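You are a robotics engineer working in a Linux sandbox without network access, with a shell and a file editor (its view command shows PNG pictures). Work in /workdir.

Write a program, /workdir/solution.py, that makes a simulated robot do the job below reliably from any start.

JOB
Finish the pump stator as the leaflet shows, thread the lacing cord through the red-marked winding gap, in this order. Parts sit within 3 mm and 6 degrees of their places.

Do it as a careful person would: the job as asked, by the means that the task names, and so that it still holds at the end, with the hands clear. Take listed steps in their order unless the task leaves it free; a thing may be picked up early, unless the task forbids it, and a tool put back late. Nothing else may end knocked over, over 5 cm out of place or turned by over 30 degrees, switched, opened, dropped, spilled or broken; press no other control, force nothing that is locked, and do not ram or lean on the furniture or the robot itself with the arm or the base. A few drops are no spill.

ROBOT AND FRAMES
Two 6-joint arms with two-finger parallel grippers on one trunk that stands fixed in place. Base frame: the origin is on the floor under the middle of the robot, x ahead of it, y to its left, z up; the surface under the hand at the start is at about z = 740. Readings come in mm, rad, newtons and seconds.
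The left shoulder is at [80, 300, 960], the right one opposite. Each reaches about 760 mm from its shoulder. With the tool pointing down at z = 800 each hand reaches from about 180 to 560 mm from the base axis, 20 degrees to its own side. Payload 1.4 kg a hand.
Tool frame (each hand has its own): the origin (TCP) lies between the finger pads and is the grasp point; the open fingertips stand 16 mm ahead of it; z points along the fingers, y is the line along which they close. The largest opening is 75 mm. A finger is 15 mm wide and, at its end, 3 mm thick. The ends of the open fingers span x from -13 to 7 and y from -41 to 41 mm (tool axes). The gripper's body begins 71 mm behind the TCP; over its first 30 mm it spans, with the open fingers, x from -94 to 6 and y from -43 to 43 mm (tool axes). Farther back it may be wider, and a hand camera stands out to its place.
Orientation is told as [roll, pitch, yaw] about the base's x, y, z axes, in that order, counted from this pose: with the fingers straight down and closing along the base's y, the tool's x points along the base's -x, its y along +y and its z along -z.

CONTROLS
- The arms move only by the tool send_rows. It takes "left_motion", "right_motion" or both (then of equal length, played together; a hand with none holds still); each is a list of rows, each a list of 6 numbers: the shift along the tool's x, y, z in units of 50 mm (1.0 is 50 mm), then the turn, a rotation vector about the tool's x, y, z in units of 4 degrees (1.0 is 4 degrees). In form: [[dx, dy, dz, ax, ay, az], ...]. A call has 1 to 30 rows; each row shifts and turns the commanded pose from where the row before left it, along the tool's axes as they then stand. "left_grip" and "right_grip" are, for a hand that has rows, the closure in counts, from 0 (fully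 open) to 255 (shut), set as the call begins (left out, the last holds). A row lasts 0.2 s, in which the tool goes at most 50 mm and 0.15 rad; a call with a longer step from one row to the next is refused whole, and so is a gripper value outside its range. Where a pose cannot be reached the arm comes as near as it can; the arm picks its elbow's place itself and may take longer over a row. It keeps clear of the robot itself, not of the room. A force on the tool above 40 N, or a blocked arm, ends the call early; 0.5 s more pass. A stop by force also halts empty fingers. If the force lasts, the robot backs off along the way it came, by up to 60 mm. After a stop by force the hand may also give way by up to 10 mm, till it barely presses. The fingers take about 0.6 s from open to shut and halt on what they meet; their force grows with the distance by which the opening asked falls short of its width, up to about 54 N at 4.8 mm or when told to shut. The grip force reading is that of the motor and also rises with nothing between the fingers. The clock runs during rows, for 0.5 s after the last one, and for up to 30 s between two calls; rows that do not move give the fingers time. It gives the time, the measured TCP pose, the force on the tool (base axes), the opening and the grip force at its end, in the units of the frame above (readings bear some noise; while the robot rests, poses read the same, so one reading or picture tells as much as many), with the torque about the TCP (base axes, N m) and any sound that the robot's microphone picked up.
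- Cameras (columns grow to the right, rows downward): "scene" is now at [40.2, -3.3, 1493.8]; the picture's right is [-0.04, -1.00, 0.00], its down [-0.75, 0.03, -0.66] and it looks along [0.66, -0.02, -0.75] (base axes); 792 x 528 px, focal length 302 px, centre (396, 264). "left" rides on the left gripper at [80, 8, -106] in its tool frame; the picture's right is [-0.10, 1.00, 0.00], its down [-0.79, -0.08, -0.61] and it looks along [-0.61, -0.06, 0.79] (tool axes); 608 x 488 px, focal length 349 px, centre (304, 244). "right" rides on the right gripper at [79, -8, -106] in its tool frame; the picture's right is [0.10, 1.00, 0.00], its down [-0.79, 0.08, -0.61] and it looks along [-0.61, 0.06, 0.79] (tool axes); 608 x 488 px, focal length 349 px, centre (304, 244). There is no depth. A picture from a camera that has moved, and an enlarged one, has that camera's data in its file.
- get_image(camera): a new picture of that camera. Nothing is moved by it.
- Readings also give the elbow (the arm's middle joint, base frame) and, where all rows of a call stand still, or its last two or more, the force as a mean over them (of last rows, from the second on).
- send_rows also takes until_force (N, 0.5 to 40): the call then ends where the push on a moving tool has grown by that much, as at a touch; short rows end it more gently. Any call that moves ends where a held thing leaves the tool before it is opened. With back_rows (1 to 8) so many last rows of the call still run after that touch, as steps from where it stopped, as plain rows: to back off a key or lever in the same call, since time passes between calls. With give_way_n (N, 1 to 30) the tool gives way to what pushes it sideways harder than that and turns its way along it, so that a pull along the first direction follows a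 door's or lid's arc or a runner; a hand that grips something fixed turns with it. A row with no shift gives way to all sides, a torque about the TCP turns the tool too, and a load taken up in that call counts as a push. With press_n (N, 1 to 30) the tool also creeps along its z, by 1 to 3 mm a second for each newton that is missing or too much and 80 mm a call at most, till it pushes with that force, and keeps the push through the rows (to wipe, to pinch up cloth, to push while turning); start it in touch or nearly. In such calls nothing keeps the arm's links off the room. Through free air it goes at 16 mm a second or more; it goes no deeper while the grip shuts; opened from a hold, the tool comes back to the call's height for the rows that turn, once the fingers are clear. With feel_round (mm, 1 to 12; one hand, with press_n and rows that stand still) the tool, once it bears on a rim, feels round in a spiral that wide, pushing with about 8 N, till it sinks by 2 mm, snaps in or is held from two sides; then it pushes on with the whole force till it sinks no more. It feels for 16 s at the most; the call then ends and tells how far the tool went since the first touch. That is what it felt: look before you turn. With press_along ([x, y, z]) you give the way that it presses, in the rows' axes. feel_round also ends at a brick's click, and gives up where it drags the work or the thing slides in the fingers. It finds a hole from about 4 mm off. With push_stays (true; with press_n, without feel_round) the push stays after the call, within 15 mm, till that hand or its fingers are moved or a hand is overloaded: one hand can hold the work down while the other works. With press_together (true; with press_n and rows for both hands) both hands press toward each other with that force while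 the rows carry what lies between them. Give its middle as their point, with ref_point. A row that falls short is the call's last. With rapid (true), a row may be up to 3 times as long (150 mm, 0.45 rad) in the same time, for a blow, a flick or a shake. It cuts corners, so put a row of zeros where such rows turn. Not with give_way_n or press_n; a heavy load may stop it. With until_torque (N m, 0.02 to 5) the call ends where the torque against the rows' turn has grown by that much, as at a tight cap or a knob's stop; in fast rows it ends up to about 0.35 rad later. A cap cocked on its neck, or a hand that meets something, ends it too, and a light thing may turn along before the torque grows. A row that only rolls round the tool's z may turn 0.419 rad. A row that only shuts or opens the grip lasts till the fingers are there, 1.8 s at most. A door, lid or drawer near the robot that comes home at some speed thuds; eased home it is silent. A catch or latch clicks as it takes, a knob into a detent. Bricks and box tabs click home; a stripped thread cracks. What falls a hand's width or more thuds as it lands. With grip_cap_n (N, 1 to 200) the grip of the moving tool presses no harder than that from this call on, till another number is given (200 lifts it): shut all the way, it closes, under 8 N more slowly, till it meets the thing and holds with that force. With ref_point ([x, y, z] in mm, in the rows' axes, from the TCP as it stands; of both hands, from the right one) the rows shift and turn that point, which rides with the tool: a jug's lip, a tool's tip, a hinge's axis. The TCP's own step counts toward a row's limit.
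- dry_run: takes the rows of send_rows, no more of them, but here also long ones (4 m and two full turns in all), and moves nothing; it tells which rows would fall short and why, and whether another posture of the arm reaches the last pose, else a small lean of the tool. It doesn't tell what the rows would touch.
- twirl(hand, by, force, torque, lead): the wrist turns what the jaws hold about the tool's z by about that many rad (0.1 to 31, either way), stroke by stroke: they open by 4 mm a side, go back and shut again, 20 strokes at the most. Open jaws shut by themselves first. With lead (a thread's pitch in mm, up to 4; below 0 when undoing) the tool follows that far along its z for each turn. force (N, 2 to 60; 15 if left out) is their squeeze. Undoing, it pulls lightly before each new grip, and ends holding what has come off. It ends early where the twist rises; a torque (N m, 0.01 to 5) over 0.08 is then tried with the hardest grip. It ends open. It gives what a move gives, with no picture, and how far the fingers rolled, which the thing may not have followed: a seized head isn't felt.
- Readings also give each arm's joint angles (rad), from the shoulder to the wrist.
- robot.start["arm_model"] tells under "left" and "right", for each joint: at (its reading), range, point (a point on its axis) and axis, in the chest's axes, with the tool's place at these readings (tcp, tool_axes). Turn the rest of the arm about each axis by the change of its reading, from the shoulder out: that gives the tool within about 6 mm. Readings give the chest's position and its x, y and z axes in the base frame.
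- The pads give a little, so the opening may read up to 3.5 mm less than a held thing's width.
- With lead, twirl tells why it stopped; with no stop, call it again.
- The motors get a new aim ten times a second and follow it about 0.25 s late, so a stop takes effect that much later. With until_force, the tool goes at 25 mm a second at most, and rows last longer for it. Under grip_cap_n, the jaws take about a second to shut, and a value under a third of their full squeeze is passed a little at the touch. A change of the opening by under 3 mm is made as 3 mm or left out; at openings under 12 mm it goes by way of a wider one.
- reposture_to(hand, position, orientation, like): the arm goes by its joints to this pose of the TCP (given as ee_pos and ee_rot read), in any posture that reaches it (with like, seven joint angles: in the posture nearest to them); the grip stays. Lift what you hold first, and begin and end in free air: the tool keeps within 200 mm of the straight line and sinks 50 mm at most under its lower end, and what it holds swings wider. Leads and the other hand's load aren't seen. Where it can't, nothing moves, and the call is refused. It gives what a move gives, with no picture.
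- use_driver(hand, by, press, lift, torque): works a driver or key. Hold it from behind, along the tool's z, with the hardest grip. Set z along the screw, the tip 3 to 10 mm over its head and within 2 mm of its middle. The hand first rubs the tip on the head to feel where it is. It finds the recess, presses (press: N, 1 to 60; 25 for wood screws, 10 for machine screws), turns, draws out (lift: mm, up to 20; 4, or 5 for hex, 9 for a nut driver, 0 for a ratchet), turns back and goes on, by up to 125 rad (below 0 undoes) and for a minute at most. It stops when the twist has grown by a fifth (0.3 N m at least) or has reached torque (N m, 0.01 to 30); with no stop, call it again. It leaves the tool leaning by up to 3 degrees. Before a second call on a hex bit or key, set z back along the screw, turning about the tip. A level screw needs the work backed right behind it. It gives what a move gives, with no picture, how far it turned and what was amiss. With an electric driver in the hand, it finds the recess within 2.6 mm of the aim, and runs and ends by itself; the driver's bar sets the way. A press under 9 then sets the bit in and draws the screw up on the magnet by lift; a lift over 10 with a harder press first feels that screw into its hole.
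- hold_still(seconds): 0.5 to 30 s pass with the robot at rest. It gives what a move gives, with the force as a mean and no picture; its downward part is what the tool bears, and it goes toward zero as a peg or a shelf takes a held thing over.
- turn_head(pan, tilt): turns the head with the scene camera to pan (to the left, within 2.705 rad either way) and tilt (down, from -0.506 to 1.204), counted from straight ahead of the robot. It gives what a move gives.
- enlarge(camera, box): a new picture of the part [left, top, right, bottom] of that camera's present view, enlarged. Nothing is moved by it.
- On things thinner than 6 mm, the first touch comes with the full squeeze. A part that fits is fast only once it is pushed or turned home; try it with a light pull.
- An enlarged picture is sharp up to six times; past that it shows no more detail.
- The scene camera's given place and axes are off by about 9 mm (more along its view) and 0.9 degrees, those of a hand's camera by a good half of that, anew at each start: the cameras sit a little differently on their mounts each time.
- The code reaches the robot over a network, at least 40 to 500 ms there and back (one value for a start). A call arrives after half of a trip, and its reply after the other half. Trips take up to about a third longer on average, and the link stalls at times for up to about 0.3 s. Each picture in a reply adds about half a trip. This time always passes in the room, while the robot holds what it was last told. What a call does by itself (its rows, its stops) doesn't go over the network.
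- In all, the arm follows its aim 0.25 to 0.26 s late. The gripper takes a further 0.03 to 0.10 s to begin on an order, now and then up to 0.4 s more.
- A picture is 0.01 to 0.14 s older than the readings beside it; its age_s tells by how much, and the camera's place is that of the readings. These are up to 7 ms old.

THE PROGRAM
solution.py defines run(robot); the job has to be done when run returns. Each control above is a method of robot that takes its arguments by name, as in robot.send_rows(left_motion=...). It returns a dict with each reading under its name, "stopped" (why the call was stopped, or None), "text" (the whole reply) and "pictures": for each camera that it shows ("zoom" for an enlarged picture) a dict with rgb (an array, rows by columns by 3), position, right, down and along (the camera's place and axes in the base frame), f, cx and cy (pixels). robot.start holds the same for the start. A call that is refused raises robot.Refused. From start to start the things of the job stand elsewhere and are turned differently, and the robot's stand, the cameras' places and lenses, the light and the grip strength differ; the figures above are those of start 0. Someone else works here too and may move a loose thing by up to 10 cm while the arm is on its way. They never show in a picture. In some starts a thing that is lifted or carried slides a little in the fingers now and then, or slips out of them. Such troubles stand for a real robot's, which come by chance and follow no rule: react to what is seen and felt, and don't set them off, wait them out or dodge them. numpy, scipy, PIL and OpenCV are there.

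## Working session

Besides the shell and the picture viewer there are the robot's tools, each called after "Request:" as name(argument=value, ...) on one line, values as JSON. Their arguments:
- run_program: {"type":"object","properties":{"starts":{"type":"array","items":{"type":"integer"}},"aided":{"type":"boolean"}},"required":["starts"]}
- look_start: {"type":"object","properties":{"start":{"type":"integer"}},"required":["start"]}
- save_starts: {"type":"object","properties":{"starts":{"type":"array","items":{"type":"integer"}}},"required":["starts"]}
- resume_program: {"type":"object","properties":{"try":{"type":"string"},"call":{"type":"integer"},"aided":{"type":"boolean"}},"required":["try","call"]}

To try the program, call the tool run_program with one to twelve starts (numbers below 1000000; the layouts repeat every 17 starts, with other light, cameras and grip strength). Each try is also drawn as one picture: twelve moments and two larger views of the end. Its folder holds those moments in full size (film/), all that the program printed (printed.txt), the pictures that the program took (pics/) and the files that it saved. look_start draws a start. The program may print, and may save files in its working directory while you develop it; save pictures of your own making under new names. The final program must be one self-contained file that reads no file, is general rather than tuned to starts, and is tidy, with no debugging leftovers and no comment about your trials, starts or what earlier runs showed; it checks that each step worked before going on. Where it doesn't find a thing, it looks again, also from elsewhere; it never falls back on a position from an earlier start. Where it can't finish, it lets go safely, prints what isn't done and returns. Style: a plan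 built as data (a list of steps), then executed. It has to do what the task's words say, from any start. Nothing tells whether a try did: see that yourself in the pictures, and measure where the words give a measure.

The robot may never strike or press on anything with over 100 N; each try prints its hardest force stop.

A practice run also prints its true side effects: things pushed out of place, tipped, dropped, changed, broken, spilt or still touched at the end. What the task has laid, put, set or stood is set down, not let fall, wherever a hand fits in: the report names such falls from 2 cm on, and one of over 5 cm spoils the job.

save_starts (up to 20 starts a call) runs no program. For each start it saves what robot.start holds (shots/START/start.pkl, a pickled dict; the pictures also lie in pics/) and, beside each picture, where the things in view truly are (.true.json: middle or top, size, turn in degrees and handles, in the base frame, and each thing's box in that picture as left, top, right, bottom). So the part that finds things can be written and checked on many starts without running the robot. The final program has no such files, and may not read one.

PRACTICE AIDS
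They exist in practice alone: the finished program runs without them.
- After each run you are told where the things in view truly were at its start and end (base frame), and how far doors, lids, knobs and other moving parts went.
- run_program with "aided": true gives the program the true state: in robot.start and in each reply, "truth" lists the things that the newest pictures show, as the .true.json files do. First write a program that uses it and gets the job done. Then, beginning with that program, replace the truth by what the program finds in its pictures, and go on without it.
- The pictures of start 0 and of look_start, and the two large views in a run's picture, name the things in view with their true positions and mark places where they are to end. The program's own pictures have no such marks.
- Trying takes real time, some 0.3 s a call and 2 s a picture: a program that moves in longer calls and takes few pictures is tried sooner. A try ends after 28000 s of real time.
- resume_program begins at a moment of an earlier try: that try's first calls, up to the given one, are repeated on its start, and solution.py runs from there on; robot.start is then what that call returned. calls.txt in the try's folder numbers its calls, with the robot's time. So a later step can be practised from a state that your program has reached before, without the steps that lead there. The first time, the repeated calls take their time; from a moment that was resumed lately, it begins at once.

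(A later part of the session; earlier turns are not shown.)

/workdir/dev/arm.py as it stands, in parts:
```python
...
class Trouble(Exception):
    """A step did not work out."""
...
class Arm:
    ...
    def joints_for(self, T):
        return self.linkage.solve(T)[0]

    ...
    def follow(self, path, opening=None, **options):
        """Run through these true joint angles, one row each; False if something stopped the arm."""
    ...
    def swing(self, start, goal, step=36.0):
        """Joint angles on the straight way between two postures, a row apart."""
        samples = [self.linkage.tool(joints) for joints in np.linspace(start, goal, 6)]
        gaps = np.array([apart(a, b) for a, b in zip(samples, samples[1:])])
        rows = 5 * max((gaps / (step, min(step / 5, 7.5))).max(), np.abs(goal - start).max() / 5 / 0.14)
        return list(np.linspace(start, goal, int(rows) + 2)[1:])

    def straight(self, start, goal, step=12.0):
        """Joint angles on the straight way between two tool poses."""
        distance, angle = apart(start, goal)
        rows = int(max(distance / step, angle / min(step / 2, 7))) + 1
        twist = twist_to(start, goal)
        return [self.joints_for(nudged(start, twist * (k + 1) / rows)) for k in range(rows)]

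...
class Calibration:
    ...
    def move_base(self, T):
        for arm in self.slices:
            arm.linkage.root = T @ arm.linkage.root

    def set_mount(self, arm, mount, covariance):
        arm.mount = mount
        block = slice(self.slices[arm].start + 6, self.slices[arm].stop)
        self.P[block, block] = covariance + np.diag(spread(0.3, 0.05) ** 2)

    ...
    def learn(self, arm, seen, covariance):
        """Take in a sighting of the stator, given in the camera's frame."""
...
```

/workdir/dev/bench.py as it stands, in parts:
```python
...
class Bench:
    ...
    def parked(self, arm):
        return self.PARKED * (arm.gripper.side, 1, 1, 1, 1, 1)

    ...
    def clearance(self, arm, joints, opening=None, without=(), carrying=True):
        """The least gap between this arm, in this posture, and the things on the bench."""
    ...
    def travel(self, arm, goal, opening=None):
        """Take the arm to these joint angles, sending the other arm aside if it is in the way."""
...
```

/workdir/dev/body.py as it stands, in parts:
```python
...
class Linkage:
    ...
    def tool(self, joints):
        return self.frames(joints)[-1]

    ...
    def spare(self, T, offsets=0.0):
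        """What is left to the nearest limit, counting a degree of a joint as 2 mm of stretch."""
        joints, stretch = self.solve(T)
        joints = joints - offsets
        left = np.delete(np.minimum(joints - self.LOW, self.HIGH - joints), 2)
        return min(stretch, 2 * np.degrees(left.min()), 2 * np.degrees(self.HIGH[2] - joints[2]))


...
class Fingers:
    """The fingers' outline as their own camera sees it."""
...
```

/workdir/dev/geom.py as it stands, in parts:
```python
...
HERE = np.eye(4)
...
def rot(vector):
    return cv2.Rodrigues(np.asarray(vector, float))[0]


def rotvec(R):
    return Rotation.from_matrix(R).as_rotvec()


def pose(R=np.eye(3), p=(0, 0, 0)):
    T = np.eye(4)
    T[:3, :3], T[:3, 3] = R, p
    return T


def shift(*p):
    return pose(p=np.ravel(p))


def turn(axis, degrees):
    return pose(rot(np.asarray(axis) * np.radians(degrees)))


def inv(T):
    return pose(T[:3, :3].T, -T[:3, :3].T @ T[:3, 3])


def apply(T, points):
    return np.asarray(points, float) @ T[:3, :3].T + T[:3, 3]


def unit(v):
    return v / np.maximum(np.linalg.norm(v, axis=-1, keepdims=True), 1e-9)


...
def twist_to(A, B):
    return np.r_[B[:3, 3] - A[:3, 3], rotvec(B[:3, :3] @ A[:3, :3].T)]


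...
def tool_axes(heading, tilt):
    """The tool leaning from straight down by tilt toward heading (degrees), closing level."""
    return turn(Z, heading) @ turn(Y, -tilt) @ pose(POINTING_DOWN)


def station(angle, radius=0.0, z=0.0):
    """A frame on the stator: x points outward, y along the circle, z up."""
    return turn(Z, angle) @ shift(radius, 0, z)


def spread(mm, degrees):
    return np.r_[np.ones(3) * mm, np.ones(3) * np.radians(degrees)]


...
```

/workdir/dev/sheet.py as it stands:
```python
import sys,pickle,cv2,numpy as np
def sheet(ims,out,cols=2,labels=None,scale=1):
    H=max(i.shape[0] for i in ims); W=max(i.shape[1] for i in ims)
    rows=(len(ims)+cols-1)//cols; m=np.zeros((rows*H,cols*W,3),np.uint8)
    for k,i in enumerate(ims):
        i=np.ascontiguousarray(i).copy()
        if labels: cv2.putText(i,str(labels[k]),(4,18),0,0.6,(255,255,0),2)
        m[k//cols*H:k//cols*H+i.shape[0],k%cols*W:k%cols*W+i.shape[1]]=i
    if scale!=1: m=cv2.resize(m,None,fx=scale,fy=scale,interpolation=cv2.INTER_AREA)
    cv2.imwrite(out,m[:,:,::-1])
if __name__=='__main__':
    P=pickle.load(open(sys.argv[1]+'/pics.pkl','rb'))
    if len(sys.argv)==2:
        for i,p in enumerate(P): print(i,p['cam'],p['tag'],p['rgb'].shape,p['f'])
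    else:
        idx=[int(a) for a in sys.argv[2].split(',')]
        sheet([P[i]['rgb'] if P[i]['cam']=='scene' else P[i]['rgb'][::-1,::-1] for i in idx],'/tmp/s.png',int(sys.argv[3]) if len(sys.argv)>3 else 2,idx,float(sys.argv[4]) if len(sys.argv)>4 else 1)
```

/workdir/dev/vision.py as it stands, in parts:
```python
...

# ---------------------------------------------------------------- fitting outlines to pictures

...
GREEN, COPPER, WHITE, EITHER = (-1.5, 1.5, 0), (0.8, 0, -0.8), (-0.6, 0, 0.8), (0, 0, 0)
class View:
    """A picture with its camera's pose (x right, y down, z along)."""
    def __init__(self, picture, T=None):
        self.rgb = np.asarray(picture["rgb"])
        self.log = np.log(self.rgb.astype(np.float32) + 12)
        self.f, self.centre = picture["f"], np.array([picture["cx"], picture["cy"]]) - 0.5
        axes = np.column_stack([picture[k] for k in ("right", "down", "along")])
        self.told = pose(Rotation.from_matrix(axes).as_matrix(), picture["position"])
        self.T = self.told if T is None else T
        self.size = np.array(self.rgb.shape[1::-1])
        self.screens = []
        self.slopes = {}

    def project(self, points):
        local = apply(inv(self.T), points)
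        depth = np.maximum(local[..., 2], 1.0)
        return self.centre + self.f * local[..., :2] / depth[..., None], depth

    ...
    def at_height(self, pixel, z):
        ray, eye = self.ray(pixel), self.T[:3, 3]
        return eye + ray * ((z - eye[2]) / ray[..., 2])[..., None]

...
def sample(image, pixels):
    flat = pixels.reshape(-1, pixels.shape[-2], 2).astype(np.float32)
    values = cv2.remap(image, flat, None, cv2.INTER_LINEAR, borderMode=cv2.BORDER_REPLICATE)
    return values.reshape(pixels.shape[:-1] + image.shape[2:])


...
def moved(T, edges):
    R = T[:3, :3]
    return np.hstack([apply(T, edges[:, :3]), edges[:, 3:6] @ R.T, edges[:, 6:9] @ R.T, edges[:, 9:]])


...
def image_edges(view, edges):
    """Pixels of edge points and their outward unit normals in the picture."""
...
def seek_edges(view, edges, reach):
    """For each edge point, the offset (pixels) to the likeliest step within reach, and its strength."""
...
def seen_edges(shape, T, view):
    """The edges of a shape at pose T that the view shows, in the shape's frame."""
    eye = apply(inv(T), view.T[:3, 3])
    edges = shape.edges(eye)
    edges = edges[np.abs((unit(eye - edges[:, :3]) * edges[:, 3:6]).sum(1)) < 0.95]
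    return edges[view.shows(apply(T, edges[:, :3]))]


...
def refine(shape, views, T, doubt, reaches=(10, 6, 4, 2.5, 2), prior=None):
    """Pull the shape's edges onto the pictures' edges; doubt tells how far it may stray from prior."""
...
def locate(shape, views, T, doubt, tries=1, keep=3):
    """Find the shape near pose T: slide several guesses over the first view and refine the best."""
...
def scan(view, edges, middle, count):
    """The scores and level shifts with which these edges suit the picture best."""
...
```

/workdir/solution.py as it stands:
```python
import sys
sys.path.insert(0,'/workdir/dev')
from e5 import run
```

```bash
cd /workdir; cat > dev/eyes.py <<'E'
from bench import *

# ---------------------------------------------------------------- looking


def direction(azimuth, elevation):
    return (turn(Z, azimuth) @ turn(Y, -elevation))[:3, 0]


class Eyes(Bench):
    def photo(self, arm, point, span):
        """A picture that covers span mm round the point, from an arm's camera or (None) the head's."""
        T, (f, size) = (arm.camera, arm.lens) if arm else (self.head, self.head_lens)
        local = apply(inv(T), point)
        half = size / 2 / np.clip(size[1] * local[2] / (span * f), 1, 6)
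        middle = np.clip(size / 2 + f * local[:2] / max(local[2], 1), half, size - half)
        box = [float(value) for value in (*(middle - half), *(middle + half))]
        view = View(self.robot.enlarge(camera=arm.name if arm else "scene", box=box)["pictures"]["zoom"], T)
        view.arm = arm
        return view

    def screen(self, view, target):
        """Tell the view what may stand in front of the target."""
        view.screens = [self.solid_for(view.arm, view.T, target)]
        return view

    def solid_for(self, watcher, camera, target):
        def solid(points):
            inside = np.zeros(len(points), bool)
            if target is not self.stator:
                near = (np.abs(points) < 96).all(1)
                inside[near] = self.stator.solid(points[near])
            boxes = [(part.T, part.middle, part.half + 1.5) for part in self.parts if part is not target]
            for T, middle, half in boxes + [(HERE, *rack) for rack in self.racks]:
                if np.linalg.norm(apply(T, middle) - points[0]) < 200:
                    inside |= (np.abs(apply(inv(T), points) - middle) < half).all(1)
            for arm in self.arms:
                if arm is watcher:
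                    local = apply(arm.mount @ inv(camera), points)
                    near = (np.abs(local - (-40, 0, -35)) < (55, 65, 56)).all(1)
                    inside[near] |= arm.gripper.distance(local[near], arm.opening) < 0.8
                else:
                    inside |= arm.distance(points, arm.joints, arm.opening) < 2.5
            return inside
        return solid

    def sight_stator(self, view, tries=1):
        """Set a hand camera's picture right by the stator in it, and learn from that."""
        arm = view.arm
        doubt = self.calibration.doubt(arm, np.zeros(3))
        fit = locate(self.stator, [self.screen(view, self.stator)], HERE, 2 * doubt, tries)
        log("stator", arm.name, fit.share, fit.count, twist_to(HERE, fit.T), view=view, items=[(self.stator, fit.T)])
        if fit.share < 0.5 or fit.count < 60:
            return False
        self.calibration.learn(arm, inv(view.T) @ fit.T, fit.covariance)
        view.T = inv(fit.T) @ view.T
        view.fit = fit
        return True

    def viewpoints(self, arm, point, azimuths, elevations, distances):
        """Random reachable postures whose camera has the point in its clear field."""
        for _ in range(1500):
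            azimuth, elevation, distance, roll, u, v = (
                self.chance.uniform(*span)
                for span in (azimuths, elevations, distances, (-80, 80), (-0.4, 0.4), (-0.42, -0.3)))
            sight = -direction(azimuth, elevation)
            right = unit(np.cross(Z, sight))
            spot = unit(np.array([u, v, 1]))
            R = np.c_[right, np.cross(sight, right), sight] @ rot(Z * np.radians(roll)) @ rot(
                unit(np.cross(spot, Z)) * np.arccos(spot[2]))
            T = pose(R, point - sight * distance) @ inv(arm.mount)
            if arm.spare(T) > 12:
                yield arm.joints_for(T), point - sight * distance

    def find_mount(self, arm):
        """Find where the camera sits on its hand from the open fingers in its picture."""
        R = arm.mount[:3, :3]
        doubt = np.diag(spread(1, 0.5) ** 2)
        doubt[:3, :3] = R @ np.diag([5.0, 5.0, 9.0]) ** 2 @ R.T
        view = self.photo(arm, apply(arm.tool, (0, 0, -5)), 125)
        view.T = arm.mount
        fit = locate(Fingers(arm.opening), [view], HERE, doubt, 24, 5)
        log("mount", arm.name, fit.share, twist_to(HERE, fit.T), view=view, items=[(Fingers(arm.opening), fit.T)])
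        if fit.share > 0.75:
            self.calibration.set_mount(arm, inv(fit.T) @ arm.mount, fit.covariance)
        return fit.share > 0.75

    def find_stator(self):
        """Find the copper ring in the head's picture, then the whole stator in an enlarged one."""
        picture = self.robot.get_image(camera="scene")["pictures"]["scene"]
        view = View(picture)
        self.head, self.head_lens = view.told, (view.f, view.size)
        grid = np.stack(np.meshgrid(np.arange(300, 800, 4.0), np.arange(-450, 450, 4.0), 740 - BENCH + 25), -1)[:, :, 0]
        radius = 4 * np.hypot(*np.meshgrid(np.arange(-25, 26), np.arange(-25, 26)))
        ring, beside = np.abs(radius - 60) < 9, (radius < 35) | (np.abs(radius - 89) < 9)
        copper = sample(view.log, view.project(grid)[0]) @ np.float32(COPPER)
        score = cv2.filter2D(copper, -1, ring / ring.sum() - beside / beside.sum())
        peaks = np.argwhere(score == cv2.dilate(score, np.ones((25, 25), np.uint8)))
        for peak in sorted(map(tuple, peaks), key=lambda peak: -score[peak])[:2]:
            view = self.photo(None, grid[peak], 240)
            for yaw in (0, 0, 7, -7, 15, -15):
                guess = shift(grid[peak] - Z * 25) @ turn(Z, yaw)
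                fit = locate(self.stator, [view], guess, np.r_[9, 9, 9, np.radians([1, 1, 2])], 20)
                log("scene", fit.share, fit.count, fit.T[:3, 3], view=view, items=[(self.stator, fit.T)])
                if fit.share > 0.55:
                    self.head = inv(fit.T) @ view.told
                    middle = view.at_height(view.project(fit.T[:3, 3])[0], 740 - BENCH)
                    self.calibration.move_base(inv(shift(middle) @ turn(Z, np.degrees(rotvec(fit.T[:3, :3])[2]) / 2)))
                    return True
        return False

    def calibrate(self, arm, sightings=4):
        """Look at the stator from several unlike postures to learn the arm's errors."""
        options = [joints for joints, _ in self.viewpoints(arm, Z * 15, (-180, 180), (38, 65), (210, 300))
                   if arm.linkage.tool(joints)[2, 3] > 135][:60]
        visited, good = [], 0
        for _ in range(sightings + 4):
            usable = [joints for joints in options if self.clearance(arm, joints) > 25]
            if visited:
                joints = max(usable, key=lambda joints: min(np.linalg.norm(joints - old) for old in visited))
            else:
                joints = min(usable, key=lambda joints: np.abs(joints[4:]).sum())
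            visited.append(joints)
            self.travel(arm, joints, 0)
            good += self.sight_stator(self.photo(arm, Z * 15, 190 if good else 260), 30 if good < 3 else 10)
            if good == sightings:
                return
        raise Trouble(f"the {arm.name} camera could not find the stator")

    def search(self, kind, view, T, floor):
        """Fits of this kind of part, posed like T but anywhere in the picture; nothing shows under floor."""
        shape, fits = kind(T), []
        level = apply(T, shape.middle)[2]
        view.screens = [lambda points: points[:, 2] < floor]
        for column in np.linspace(0.1, 0.9, 5):
            middle = view.at_height(view.size * (column, 0.5), level)
            here = shift(middle - apply(T, shape.middle)) @ T
            edges = moved(here, shape.edges(apply(inv(here), view.T[:3, 3])))
            for score, way in scan(view, edges[edges[:, 2] > floor + 1], middle, 4):
                if score > 0.25 and abs(view.project(middle + way)[0][0] / view.size[0] - column) < 0.13:
                    fit = refine(shape, [view], shift(way) @ here, np.r_[6, 6, 1.2, np.radians([1.5, 1.5, 5])], (5, 4, 3, 2))
                    fits.append((score * fit.share, fit))
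        return fits

    def survey(self, wanted):
        """Find the parts that stand in their racks; wanted tells how many there are of each kind."""
        sightings = {kind: [] for kind in wanted}
        for point in [(-60, y, BENCH + 30) for y in (235, -230, -430)]:
            view = self.photo(None, point, 240)
            for kind in wanted:
                sightings[kind] += self.search(kind, view, shift(0, 0, BENCH + kind.FOOT), BENCH + kind.RACK)
        for kind, count in wanted.items():
            log(kind.NAME, [(round(m, 2), fit.T[:3, 3].round(1)) for m, fit in sorted(sightings[kind], key=lambda s: -s[0])][:10])
            found = []
            for merit, fit in sorted(sightings[kind], key=lambda sighting: -sighting[0]):
                place = fit.T[:3, 3]
                if np.hypot(*place[:2]) > 100 and all(np.hypot(*(place - part.T[:3, 3])[:2]) > 20 for part in self.parts + found):
                    found.append(kind(fit.T))
            if issubclass(kind, RedSleeve):
                others = [part.centre for part in self.parts if isinstance(part, Sleeve)]
                found.sort(key=lambda part: np.linalg.norm(part.centre - np.mean(others, 0)) > 90)
            self.parts += found[:count]
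        self.racks = [(np.r_[part.T[:2, 3], BENCH + part.RACK / 2], np.array([25, 28, part.RACK / 2])) for part in self.parts]
E
cat > dev/devlog.py <<'E'
"""development logging: log() prints to log.txt and keeps overlays"""
import builtins,time,os,pickle,cv2,numpy as np
import vision
np.set_printoptions(precision=2,suppress=True,linewidth=200)
T0=time.time(); N=[0]; STATE={}
def fmt(a):
    if isinstance(a,(float,np.floating)): return f'{a:.2f}'
    if isinstance(a,np.ndarray) and a.shape==(6,) and STATE.get('deg',True): return str(np.r_[a[:3],np.degrees(a[3:])])
    return str(a).replace('np.float64','').replace('np.float32','').replace('array','')
def overlay(view,items):
    im=view.rgb.copy()
    for shape,T in items:
        e=vision.seen_edges(shape,T,view)
        if len(e)==0: continue
        e=vision.moved(T,e); px,n,_=vision.image_edges(view,e); off,st=vision.seek_edges(view,e,2.5)
        for p,o,s in zip(px,off,st):
            cv2.circle(im,(int(round(p[0])),int(round(p[1]))),1,(0,255,0) if s>0.2 and abs(o)<1.2 else (255,0,255),-1)
    return im[::-1,::-1] if view.size[0]<700 else im
def log(*a,view=None,items=()):
    tag=''
    if view is not None and not STATE.get('offline'):
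        os.makedirs('ov',exist_ok=True); N[0]+=1; tag=f'[ov{N[0]}]'
        cv2.imwrite(f'ov/{N[0]:03d}.jpg',overlay(view,items)[:,:,::-1])
        pickle.dump(dict(png=cv2.imencode('.png',view.rgb)[1],f=view.f,centre=view.centre,T=view.T,items=[(type(s).__name__,T) for s,T in items]),open(f'ov/{N[0]:03d}.pkl','wb'))
    line=f"{time.time()-T0:5.0f} c{STATE.get('calls',0)} t{STATE.get('time',0):.0f} "+' '.join(fmt(x) for x in a)+' '+tag
    if STATE.get('offline'): print(line)
    else:
        with open('log.txt','a') as f: f.write(line+'\n')
builtins.log=log
class Spy:
    """counts calls, keeps the truth"""
    def __init__(s,robot):
        s.r=robot; s.start=robot.start; s.Refused=robot.Refused; s.truth=robot.start.get('truth')
        log('wall clock',time.time())
    def __getattr__(s,name):
        def call(**k):
            r=getattr(s.r,name)(**k); STATE['calls']=STATE.get('calls',0)+1
            if 'time' in r: STATE['time']=r['time']
            if r.get('truth'): s.truth=r['truth']
            if r.get('stopped'): log('STOPPED',r['stopped'])
            snd=[l for l in r.get('text','').split('\n') if 'sound' in l or 'heard' in l or 'short' in l]
            if snd: log('TEXT',snd)
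            return r
        return call
E
cat > dev/ov.py <<'E'
import sys,cv2
from sheet import sheet
run=sys.argv[1]; idx=[int(a) for a in sys.argv[2].split(',')]
sheet([cv2.imread(f'/workdir/runs/{run}/ov/{i:03d}.jpg')[:,:,::-1] for i in idx],'/tmp/s.png',int(sys.argv[3]) if len(sys.argv)>3 else 2,idx,float(sys.argv[4]) if len(sys.argv)>4 else 1)
E
cat > dev/e6.py <<'E'
import devlog
from eyes import *
def setup(robot):
    b=Eyes(robot)
    for arm in b.arms:
        ok=b.find_mount(arm)
        arm.follow(arm.swing(arm.told,b.parked(arm)))
        if not ok: b.find_mount(arm)
    assert b.find_stator()
    b.survey({BlueSleeve:1,YellowSleeve:1,RedSleeve:1,Separator:3,Wedge:6})
    log([(p.NAME,p.T[:3,3]) for p in b.parts])
    for arm in b.arms[::-1]:
        b.calibrate(arm); log('offsets',list(np.degrees(arm.offsets).round(2)),arm.linkage.root[:3,3])
        if arm.name=='right': b.travel(arm,b.parked(arm))
    return b
def run(robot):
    robot=devlog.Spy(robot); b=setup(robot); arm=b.arms[0]; rng=np.random.default_rng(0)
    T0=station(-22,44,62)@tool_axes(0,58)
    b.travel(arm,arm.joints_for(shift(Z*10)@T0),9)
    tip=apply(inv(T0),T0[:3,3]-Z*55)
    amp=np.radians([0.5,0.4,0.5,1,1.2,1.5])
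    for mode in 'ABCD':
        for k in range(9):
            T=shift(rng.uniform(-1.2,1.2,3)*(1,1,0))@T0; q=arm.joints_for(T); up=arm.joints_for(shift(Z*12)@T)
            down=arm.straight(shift(Z*12)@T,T,4.1)
            if mode=='A': path=[up,up]+down
            if mode=='B': path=[up+amp*(1,0,0,0,1,1)]*2+[up]+down
            if mode=='C': path=[up]+[up+amp*s for s in(1,-.75,.55,-.4,.3,-.2,.1)]+[up]+down
            if mode=='D': path=[q+amp*s for s in(1,-.75,.55,-.4,.3,-.2,.1)]+[q]
            arm.follow(path)
            v=b.photo(arm,np.array([20,-8,15.]),110); b.screen(v,b.stator)
            if mode=='A' and k==0:
                b.sight_stator(v,8); v.T=arm.camera
            f=locate(b.stator,[v],HERE,2*b.calibration.doubt(arm,np.zeros(3)),2)
            true=inv(f.T)@v.T@inv(arm.mount)
            log(mode,'true-cmd',apply(true,tip)-apply(arm.aim,tip),'read-cmd',apply(arm.tool,tip)-apply(arm.aim,tip),list(np.degrees(arm.read-arm.told).round(2)),list(np.degrees(arm.joints_for(true)-arm.joints).round(2)),f.share,view=v if k==0 else None,items=[(b.stator,f.T)])
    log('wall',__import__('time').time())
E
sed -i 's/e5/e6/' solution.py
```

```text
(no output)
```

Request:
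run_program(starts=[0,19])

```text
start 0: the program ran to its end; ended at 185 s after 99 calls; force stops 0; side effects: none; picture: runs/009_start0/film.png
truly, at the start (base frame, mm): slot wedge middle [546.0, 365.0, 779.0], turned -90.0 degrees; slot wedge middle [546.0, 329.0, 779.0], turned -90.0 degrees; slot wedge middle [546.0, 293.0, 779.0], turned -90.0 degrees; slot wedge middle [546.0, 257.0, 779.0], turned -90.0 degrees; slot wedge middle [546.0, 221.0, 779.0], turned -90.0 degrees; slot wedge middle [546.0, 185.0, 779.0], turned -90.0 degrees; phase separator middle [525.0, -200.0, 766.0], turned -90.0 degrees; phase separator middle [525.0, -248.0, 766.0], turned -90.0 degrees; phase separator middle [525.0, -296.0, 766.0], turned -90.0 degrees; blue lead sleeve middle [525.0, -345.0, 782.0], turned -90.0 degrees; lacing cord middle [500.0, -54.0, 772.0]; red-marked winding gap top [554.0, 4.0, 843.0], turned -45.0 degrees; lacing bodkin middle [517.0, -105.0, 755.0], turned -91.0 degrees; yellow patch lead middle [500.0, 549.0, 743.0]; blue patch lead middle [600.0, 549.0, 743.0]; blue plug middle [626.0, 660.0, 746.0], turned 0.0 degrees
truly, at the end (base frame, mm): slot wedge middle [546.0, 365.0, 779.0], turned -90.0 degrees; slot wedge middle [546.0, 329.0, 779.0], turned -90.0 degrees; slot wedge middle [546.0, 293.0, 779.0], turned -90.0 degrees; slot wedge middle [546.0, 257.0, 779.0], turned -90.0 degrees; slot wedge middle [546.0, 221.0, 779.0], turned -90.0 degrees; slot wedge middle [546.0, 185.0, 779.0], turned -90.0 degrees; phase separator middle [525.0, -200.0, 766.0], turned -90.0 degrees; phase separator middle [525.0, -248.0, 766.0], turned -90.0 degrees; phase separator middle [525.0, -296.0, 766.0], turned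 -90.0 degrees; red lead sleeve middle [525.0, -382.0, 782.0], turned -90.0 degrees; yellow lead sleeve middle [525.0, -419.0, 782.0], turned -90.0 degrees; blue lead sleeve middle [525.0, -345.0, 782.0], turned -90.0 degrees; lacing cord middle [500.0, -54.0, 772.0]; red-marked winding gap top [554.0, 4.0, 843.0], turned -45.0 degrees; lacing bodkin middle [517.0, -105.0, 755.0], turned -91.0 degrees; pump stator leaflet middle [893.0, -47.0, 873.0], turned -84.0 degrees

start 19: the program ran to its end; ended at 214 s after 100 calls; force stops 0; side effects: none; picture: runs/009_start19/film.png
truly, at the start (base frame, mm): slot wedge middle [496.0, 315.0, 779.0], turned -90.0 degrees; slot wedge middle [496.0, 279.0, 779.0], turned -90.0 degrees; slot wedge middle [496.0, 243.0, 779.0], turned -90.0 degrees; slot wedge middle [496.0, 207.0, 779.0], turned -90.0 degrees; slot wedge middle [496.0, 171.0, 779.0], turned -90.0 degrees; slot wedge middle [496.0, 135.0, 779.0], turned -90.0 degrees; phase separator middle [475.0, -250.0, 766.0], turned -90.0 degrees; phase separator middle [475.0, -298.0, 766.0], turned -90.0 degrees; phase separator middle [475.0, -346.0, 766.0], turned -90.0 degrees; red lead sleeve middle [475.0, -432.0, 782.0], turned -90.0 degrees; yellow lead sleeve middle [475.0, -469.0, 782.0], turned -90.0 degrees; lacing cord middle [453.0, -103.0, 772.0]; red-marked winding gap top [504.0, -46.0, 843.0], turned -45.0 degrees; lacing bodkin middle [481.0, -153.0, 755.0], turned -86.0 degrees; yellow patch lead middle [450.0, 499.0, 743.0]; blue patch lead middle [550.0, 499.0, 743.0]
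truly, at the end (base frame, mm): slot wedge middle [496.0, 315.0, 779.0], turned -90.0 degrees; slot wedge middle [496.0, 279.0, 779.0], turned -90.0 degrees; slot wedge middle [496.0, 243.0, 779.0], turned -90.0 degrees; slot wedge middle [496.0, 207.0, 779.0], turned -90.0 degrees; slot wedge middle [496.0, 171.0, 779.0], turned -90.0 degrees; slot wedge middle [496.0, 135.0, 779.0], turned -90.0 degrees; phase separator middle [475.0, -250.0, 766.0], turned -90.0 degrees; phase separator middle [475.0, -298.0, 766.0], turned -90.0 degrees; phase separator middle [475.0, -346.0, 766.0], turned -90.0 degrees; red lead sleeve middle [475.0, -432.0, 782.0], turned -90.0 degrees; yellow lead sleeve middle [475.0, -469.0, 782.0], turned -90.0 degrees; blue lead sleeve middle [475.0, -395.0, 782.0], turned -90.0 degrees; lacing cord middle [453.0, -103.0, 772.0]; red-marked winding gap top [504.0, -46.0, 843.0], turned -45.0 degrees; lacing bodkin middle [481.0, -153.0, 755.0], turned -86.0 degrees; pump stator leaflet middle [843.0, -129.0, 873.0], turned -91.0 degrees
```

```bash
cd /workdir; ls; ls dev; cat runs/009_start0/log.txt | cut -c1-220
```

```text
dev
pics
runs
shots
solution.py
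start0
__pycache__
arm.py
ba.py
bench.py
body.py
calfit.py
calmodel.py
dbg.py
devlog.py
e1.py
e2.py
e3.py
e4.py
e5.py
e6.py
eyes.py
feas.py
feas2.py
fing.py
geom.py
kin.py
ov.py
py
reach.py
resid.py
shapes.py
sheet.py
vision.py
xl.py
    0 c0 t0 wall clock 1798937204.94 
    1 c1 t0 mount left 0.97 [-1.21 -3.33 -1.92  0.09  0.03  0.28] [ov1]
    4 c3 t3 mount right 0.84 [ 6.58  4.1  -6.33 -0.42 -0.21  0.23] [ov2]
   10 c6 t6 scene 0.76 517 [588.85  58.16 839.63] [ov3]
   16 c9 t6 blue sleeve [((0.47), ([ -70.8, -388.2,  -75. ])), ((0.45), ([ -70.9, -388.2,  -75.1])), ((0.45), ([ -70.8, -388.2,  -75.1])), ((0.19), ([ 46.9,  76.2, -75. ])), ((0.17), ([ 71.5, -53.5, -75. ])), ((0.16), ([
   16 c9 t6 yellow sleeve [((0.42), ([ -70.2, -460.7,  -74.9])), ((0.42), ([ -70.2, -460.7,  -74.9])), ((0.24), ([ 43.6,  65.8, -75. ])), ((0.19), ([ 65. , -60.3, -75. ])), ((0.14), ([ -77. , -392.5,  -75. ])), ((0.13), 
   16 c9 t6 red sleeve [((0.75), ([ -70.6, -424.4,  -75.1])), ((0.33), ([-47.2, 177.5, -75. ])), ((0.33), ([-47.5, 321.3, -75. ])), ((0.31), ([-47.1, 213.5, -75. ])), ((0.29), ([-46.5, 285.9, -75. ])), ((0.29), ([-46.9, 
   16 c9 t6 phase separator [((0.46), ([ -68.6, -339.3,  -83. ])), ((0.46), ([ -68.4, -244.2,  -83. ])), ((0.45), ([ -68.6, -339.3,  -82.9])), ((0.44), ([ -68.6, -339.4,  -83. ])), ((0.44), ([ -68.6, -292. ,  -82.9])), (
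   16 c9 t6 slot wedge [((0.67), ([-49.2, 139.9, -87. ])), ((0.66), ([-49.2, 175.8, -87. ])), ((0.66), ([-48.2, 283.9, -87. ])), ((0.66), ([-47.9, 320.1, -87.1])), ((0.65), ([-47.9, 248.2, -87. ])), ((0.65), ([-48.9, 211
   16 c9 t6 [('blue sleeve', ([ -70.78, -388.16,  -75.05])), ('yellow sleeve', ([ -70.15, -460.7 ,  -74.94])), ('red sleeve', ([ -70.62, -424.39,  -75.07])), ('phase separator', ([ -68.61, -339.33,  -82.96])), ('phase se
   23 c11 t17 stator right 0.56 345 [ 1.61  1.81  8.22  3.99 -0.25 -0.14] [ov4]
   31 c13 t24 stator right 0.66 426 [ 1.77  3.72  3.8   1.07 -0.98  0.24] [ov5]
   39 c15 t34 stator right 0.64 422 [ 0.87 -1.02  0.18  0.04 -0.38 -0.14] [ov6]
   45 c17 t41 stator right 0.56 326 [-1.56  2.6  -1.29  0.04 -0.04  0.02] [ov7]
   45 c17 t41 offsets [(0.27), (0.24), (0.35), (2.6), (1.79), (-1.78)] [-528.67 -338.38  125.81] 
   55 c20 t52 stator left 0.67 433 [ 21.62 -13.62  19.11  -2.27  -4.39  -1.24] [ov8]
   62 c22 t59 stator left 0.67 458 [-3.29 -2.84  3.67 -0.58 -0.41 -0.34] [ov9]
   70 c24 t68 stator left 0.63 437 [-0.46  1.13 -0.22 -0.13  0.24 -0.34] [ov10]
   78 c26 t78 stator left 0.61 384 [-0.73 -3.58 -0.28  0.02 -0.25 -0.33] [ov11]
   78 c26 t78 offsets [(0.46), (0.49), (0.17), (4.82), (-0.7), (-1.04)] [-518.51  257.54  124.83] 
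   83 c29 t84 stator left 0.62 115 [-1.19  0.87 -0.7   0.03  0.09  0.1 ] [ov12]
   83 c29 t84 A true-cmd [ 1.92 -1.09  5.06] read-cmd [ 1.18 -0.44  4.64] [(-0.15), (-0.34), (-0.17), (0.07), (-0.5), (0.04)] [(-0.01), (0.15), (-0.32), (0.12), (0.05), (0.06)] 0.62 [ov13]
   86 c31 t87 A true-cmd [ 0.43 -1.07  1.27] read-cmd [-0.38 -0.58  1.19] [(-0.2), (-0.14), (0.03), (0.04), (-0.4), (0.04)] [(0.01), (0.19), (-0.36), (0.15), (0.06), (0.04)] 0.65 
   89 c33 t89 A true-cmd [ 1.48 -2.03  5.55] read-cmd [ 0.56 -1.28  4.98] [(-0.2), (-0.44), (-0.06), (0.02), (-0.35), (0.04)] [(-0.0), (0.16), (-0.36), (0.11), (0.08), (0.04)] 0.61 
   91 c35 t92 A true-cmd [ 0.89 -1.72  4.52] read-cmd [ 0.26 -1.2   4.27] [(-0.2), (-0.45), (0.14), (-0.16), (-0.35), (0.03)] [(-0.0), (0.15), (-0.33), (0.17), (0.06), (0.03)] 0.64 
   93 c37 t94 A true-cmd [ 1.87 -0.23  4.88] read-cmd [ 0.31 -1.6   4.89] [(-0.18), (-0.39), (-0.21), (0.23), (-0.16), (0.05)] [(0.17), (0.18), (-0.31), (0.12), (0.01), (0.05)] 0.63 
   96 c39 t96 A true-cmd [ 0.25 -0.61  0.87] read-cmd [-1.38 -1.59  0.4 ] [(-0.25), (-0.16), (0.2), (-0.06), (-0.22), (-0.02)] [(0.14), (0.17), (-0.38), (0.17), (0.01), (0.06)] 0.67 
   98 c41 t98 A true-cmd [ 1.81 -0.49  4.34] read-cmd [ 0.9  -0.62  4.2 ] [(-0.03), (-0.32), (-0.17), (0.11), (-0.02), (0.06)] [(0.05), (0.14), (-0.27), (0.1), (0.04), (0.06)] 0.65 
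  101 c43 t101 A true-cmd [ 0.22 -0.07  1.94] read-cmd [-0.46 -0.05  2.25] [(-0.08), (-0.38), (0.28), (-0.09), (-0.17), (0.03)] [(0.03), (0.18), (-0.27), (0.12), (0.03), (0.05)] 0.64 
  103 c45 t103 A true-cmd [ 1.4  -0.46  5.33] read-cmd [ 0.57 -0.    4.97] [(0.0), (-0.57), (0.19), (-0.1), (-0.04), (0.05)] [(0.01), (0.16), (-0.34), (0.14), (0.04), (0.03)] 0.63 
  105 c47 t105 B true-cmd [1.68 1.58 3.82] read-cmd [0.14 0.51 3.56] [(0.04), (-0.6), (0.58), (-0.47), (0.15), (0.39)] [(0.14), (0.17), (-0.36), (0.16), (0.0), (0.08)] 0.64 [ov14]
  108 c49 t108 B true-cmd [2.03 1.79 3.42] read-cmd [0.26 0.44 3.06] [(0.1), (-0.54), (0.59), (-0.54), (0.25), (0.2)] [(0.17), (0.19), (-0.42), (0.22), (-0.0), (0.08)] 0.68 
  110 c51 t110 B true-cmd [1.72 1.73 4.94] read-cmd [0.11 0.99 4.67] [(0.18), (-0.72), (0.48), (-0.2), (0.43), (0.28)] [(0.12), (0.23), (-0.46), (0.22), (-0.01), (0.05)] 0.67 
  113 c53 t113 B true-cmd [1.31 1.58 3.38] read-cmd [-0.2   1.15  2.83] [(0.16), (-0.51), (0.37), (-0.07), (0.31), (0.2)] [(0.1), (0.19), (-0.42), (0.19), (0.02), (0.06)] 0.67 
  115 c55 t115 B true-cmd [0.6  2.72 1.99] read-cmd [-0.67  2.3   1.35] [(0.19), (-0.59), (0.87), (-0.49), (0.17), (0.2)] [(0.09), (0.13), (-0.34), (0.15), (0.02), (0.05)] 0.67 
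  117 c57 t118 B true-cmd [1.   2.73 4.06] read-cmd [-0.81  1.47  3.54] [(0.11), (-0.72), (0.57), (-0.06), (0.15), (0.19)] [(0.16), (0.17), (-0.39), (0.17), (-0.03), (0.09)] 0.67 
  120 c59 t120 B true-cmd [1.49 1.83 5.22] read-cmd [-0.26  0.84  4.89] [(0.11), (-0.76), (0.45), (-0.07), (0.22), (0.12)] [(0.13), (0.21), (-0.43), (0.18), (-0.02), (0.08)] 0.65 
  122 c61 t123 B true-cmd [0.67 1.04 2.58] read-cmd [-0.5   0.76  2.02] [(0.11), (-0.53), (0.7), (-0.49), (0.32), (0.22)] [(0.07), (0.14), (-0.35), (0.17), (0.02), (0.05)] 0.65 
  124 c63 t125 B true-cmd [0.25 2.18 2.97] read-cmd [-1.39  0.8   2.32] [(0.1), (-0.74), (1.0), (-0.57), (0.37), (0.18)] [(0.17), (0.14), (-0.4), (0.25), (-0.02), (0.07)] 0.66 
  127 c65 t129 C true-cmd [-0.34  0.26  3.53] read-cmd [-1.24  0.47  2.92] [(0.08), (-0.73), (0.84), (-0.43), (0.28), (-0.02)] [(0.03), (0.15), (-0.41), (0.26), (0.05), (0.03)] 0.68 [ov15]
  130 c67 t132 C true-cmd [-0.1   0.71  4.11] read-cmd [-1.25  0.71  3.9 ] [(0.05), (-0.87), (0.88), (-0.39), (0.13), (-0.01)] [(0.05), (0.19), (-0.36), (0.13), (0.03), (0.07)] 0.66 
  133 c69 t136 C true-cmd [-0.    1.48  2.98] read-cmd [-0.9   2.04  2.41] [(0.17), (-0.8), (1.13), (-0.7), (0.17), (0.1)] [(0.0), (0.15), (-0.34), (0.13), (0.06), (0.04)] 0.61 
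  137 c71 t140 C true-cmd [0.12 1.32 1.88] read-cmd [-0.31  1.31  2.57] [(0.15), (-0.7), (0.99), (-0.78), (0.21), (0.09)] [(0.03), (0.21), (-0.28), (0.19), (0.05), (0.05)] 0.63 
  139 c73 t144 C true-cmd [0.68 1.35 3.97] read-cmd [-1.13  0.22  3.29] [(-0.04), (-0.8), (0.99), (-0.68), (0.07), (0.18)] [(0.15), (0.15), (-0.37), (0.14), (-0.03), (0.08)] 0.63 
  142 c75 t147 C true-cmd [-0.29  1.12  3.83] read-cmd [-1.33  0.63  4.23] [(0.02), (-0.86), (0.75), (-0.2), (0.1), (0.03)] [(0.09), (0.21), (-0.31), (0.13), (0.06), (0.06)] 0.67 
  145 c77 t151 C true-cmd [0.36 1.98 2.97] read-cmd [-1.02  1.14  3.48] [(0.07), (-0.89), (1.1), (-0.71), (0.16), (0.23)] [(0.12), (0.28), (-0.42), (0.21), (0.01), (0.07)] 0.68 
  149 c79 t155 C true-cmd [0.46 1.39 3.47] read-cmd [-1.02  1.05  2.88] [(0.07), (-0.83), (1.15), (-0.81), (0.09), (0.03)] [(0.09), (0.18), (-0.41), (0.17), (0.02), (0.05)] 0.63 
  152 c81 t158 C true-cmd [-0.04  1.67  2.67] read-cmd [-0.54  2.58  2.79] [(0.2), (-0.85), (1.15), (-0.74), (0.09), (0.11)] [(-0.04), (0.2), (-0.33), (0.13), (0.07), (0.03)] 0.64 
  154 c83 t161 D true-cmd [-0.96  2.68 -2.67] read-cmd [-2.51  2.06 -2.75] [(0.1), (-0.36), (1.15), (-0.59), (0.13), (0.03)] [(0.1), (0.25), (-0.47), (0.23), (-0.04), (0.01)] 0.55 [ov16]
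  157 c85 t164 D true-cmd [-1.43  2.31 -3.67] read-cmd [-2.25  1.51 -3.77] [(0.03), (-0.23), (1.25), (-0.94), (0.04), (0.11)] [(0.03), (0.19), (-0.5), (0.49), (-0.26), (-0.07)] 0.52 
  160 c87 t167 D true-cmd [-0.64  2.34 -2.16] read-cmd [-2.26  1.65 -2.4 ] [(0.09), (-0.41), (1.28), (-0.85), (0.17), (0.04)] [(0.05), (0.29), (-0.62), (0.4), (-0.25), (-0.02)] 0.63 
  162 c89 t170 D true-cmd [-2.11  1.31 -4.18] read-cmd [-2.85  2.03 -4.16] [(0.1), (-0.31), (1.4), (-0.9), (0.27), (0.2)] [(-0.02), (0.24), (-0.45), (0.24), (0.01), (-0.02)] 0.57 
  165 c91 t173 D true-cmd [-1.38  2.04 -2.64] read-cmd [-2.76  1.45 -3.15] [(-0.0), (-0.31), (1.16), (-0.65), (0.02), (0.08)] [(0.04), (0.25), (-0.67), (0.53), (-0.25), (-0.04)] 0.58 
  168 c93 t176 D true-cmd [-1.91  2.87 -3.54] read-cmd [-2.97  2.75 -3.6 ] [(0.09), (-0.37), (1.29), (-0.6), (0.0), (0.07)] [(-0.01), (0.28), (-0.62), (0.48), (-0.22), (-0.05)] 0.53 
  171 c95 t179 D true-cmd [-1.98  2.18 -1.56] read-cmd [-3.05  2.34 -1.88] [(0.12), (-0.64), (1.52), (-0.8), (0.23), (0.15)] [(-0.0), (0.23), (-0.52), (0.34), (-0.12), (-0.03)] 0.61 
  173 c97 t182 D true-cmd [-1.5   2.79 -2.81] read-cmd [-2.08  2.72 -2.28] [(0.17), (-0.44), (1.27), (-0.75), (0.21), (0.24)] [(-0.02), (0.3), (-0.57), (0.51), (-0.2), (-0.06)] 0.57 
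  176 c99 t184 D true-cmd [-1.46  3.48 -4.11] read-cmd [-2.63  2.23 -4.18] [(0.15), (-0.35), (1.57), (-1.14), (0.24), (0.01)] [(0.08), (0.23), (-0.58), (0.56), (-0.24), (-0.05)] 0.55 
  176 c99 t184 wall 1798937380.87 
```

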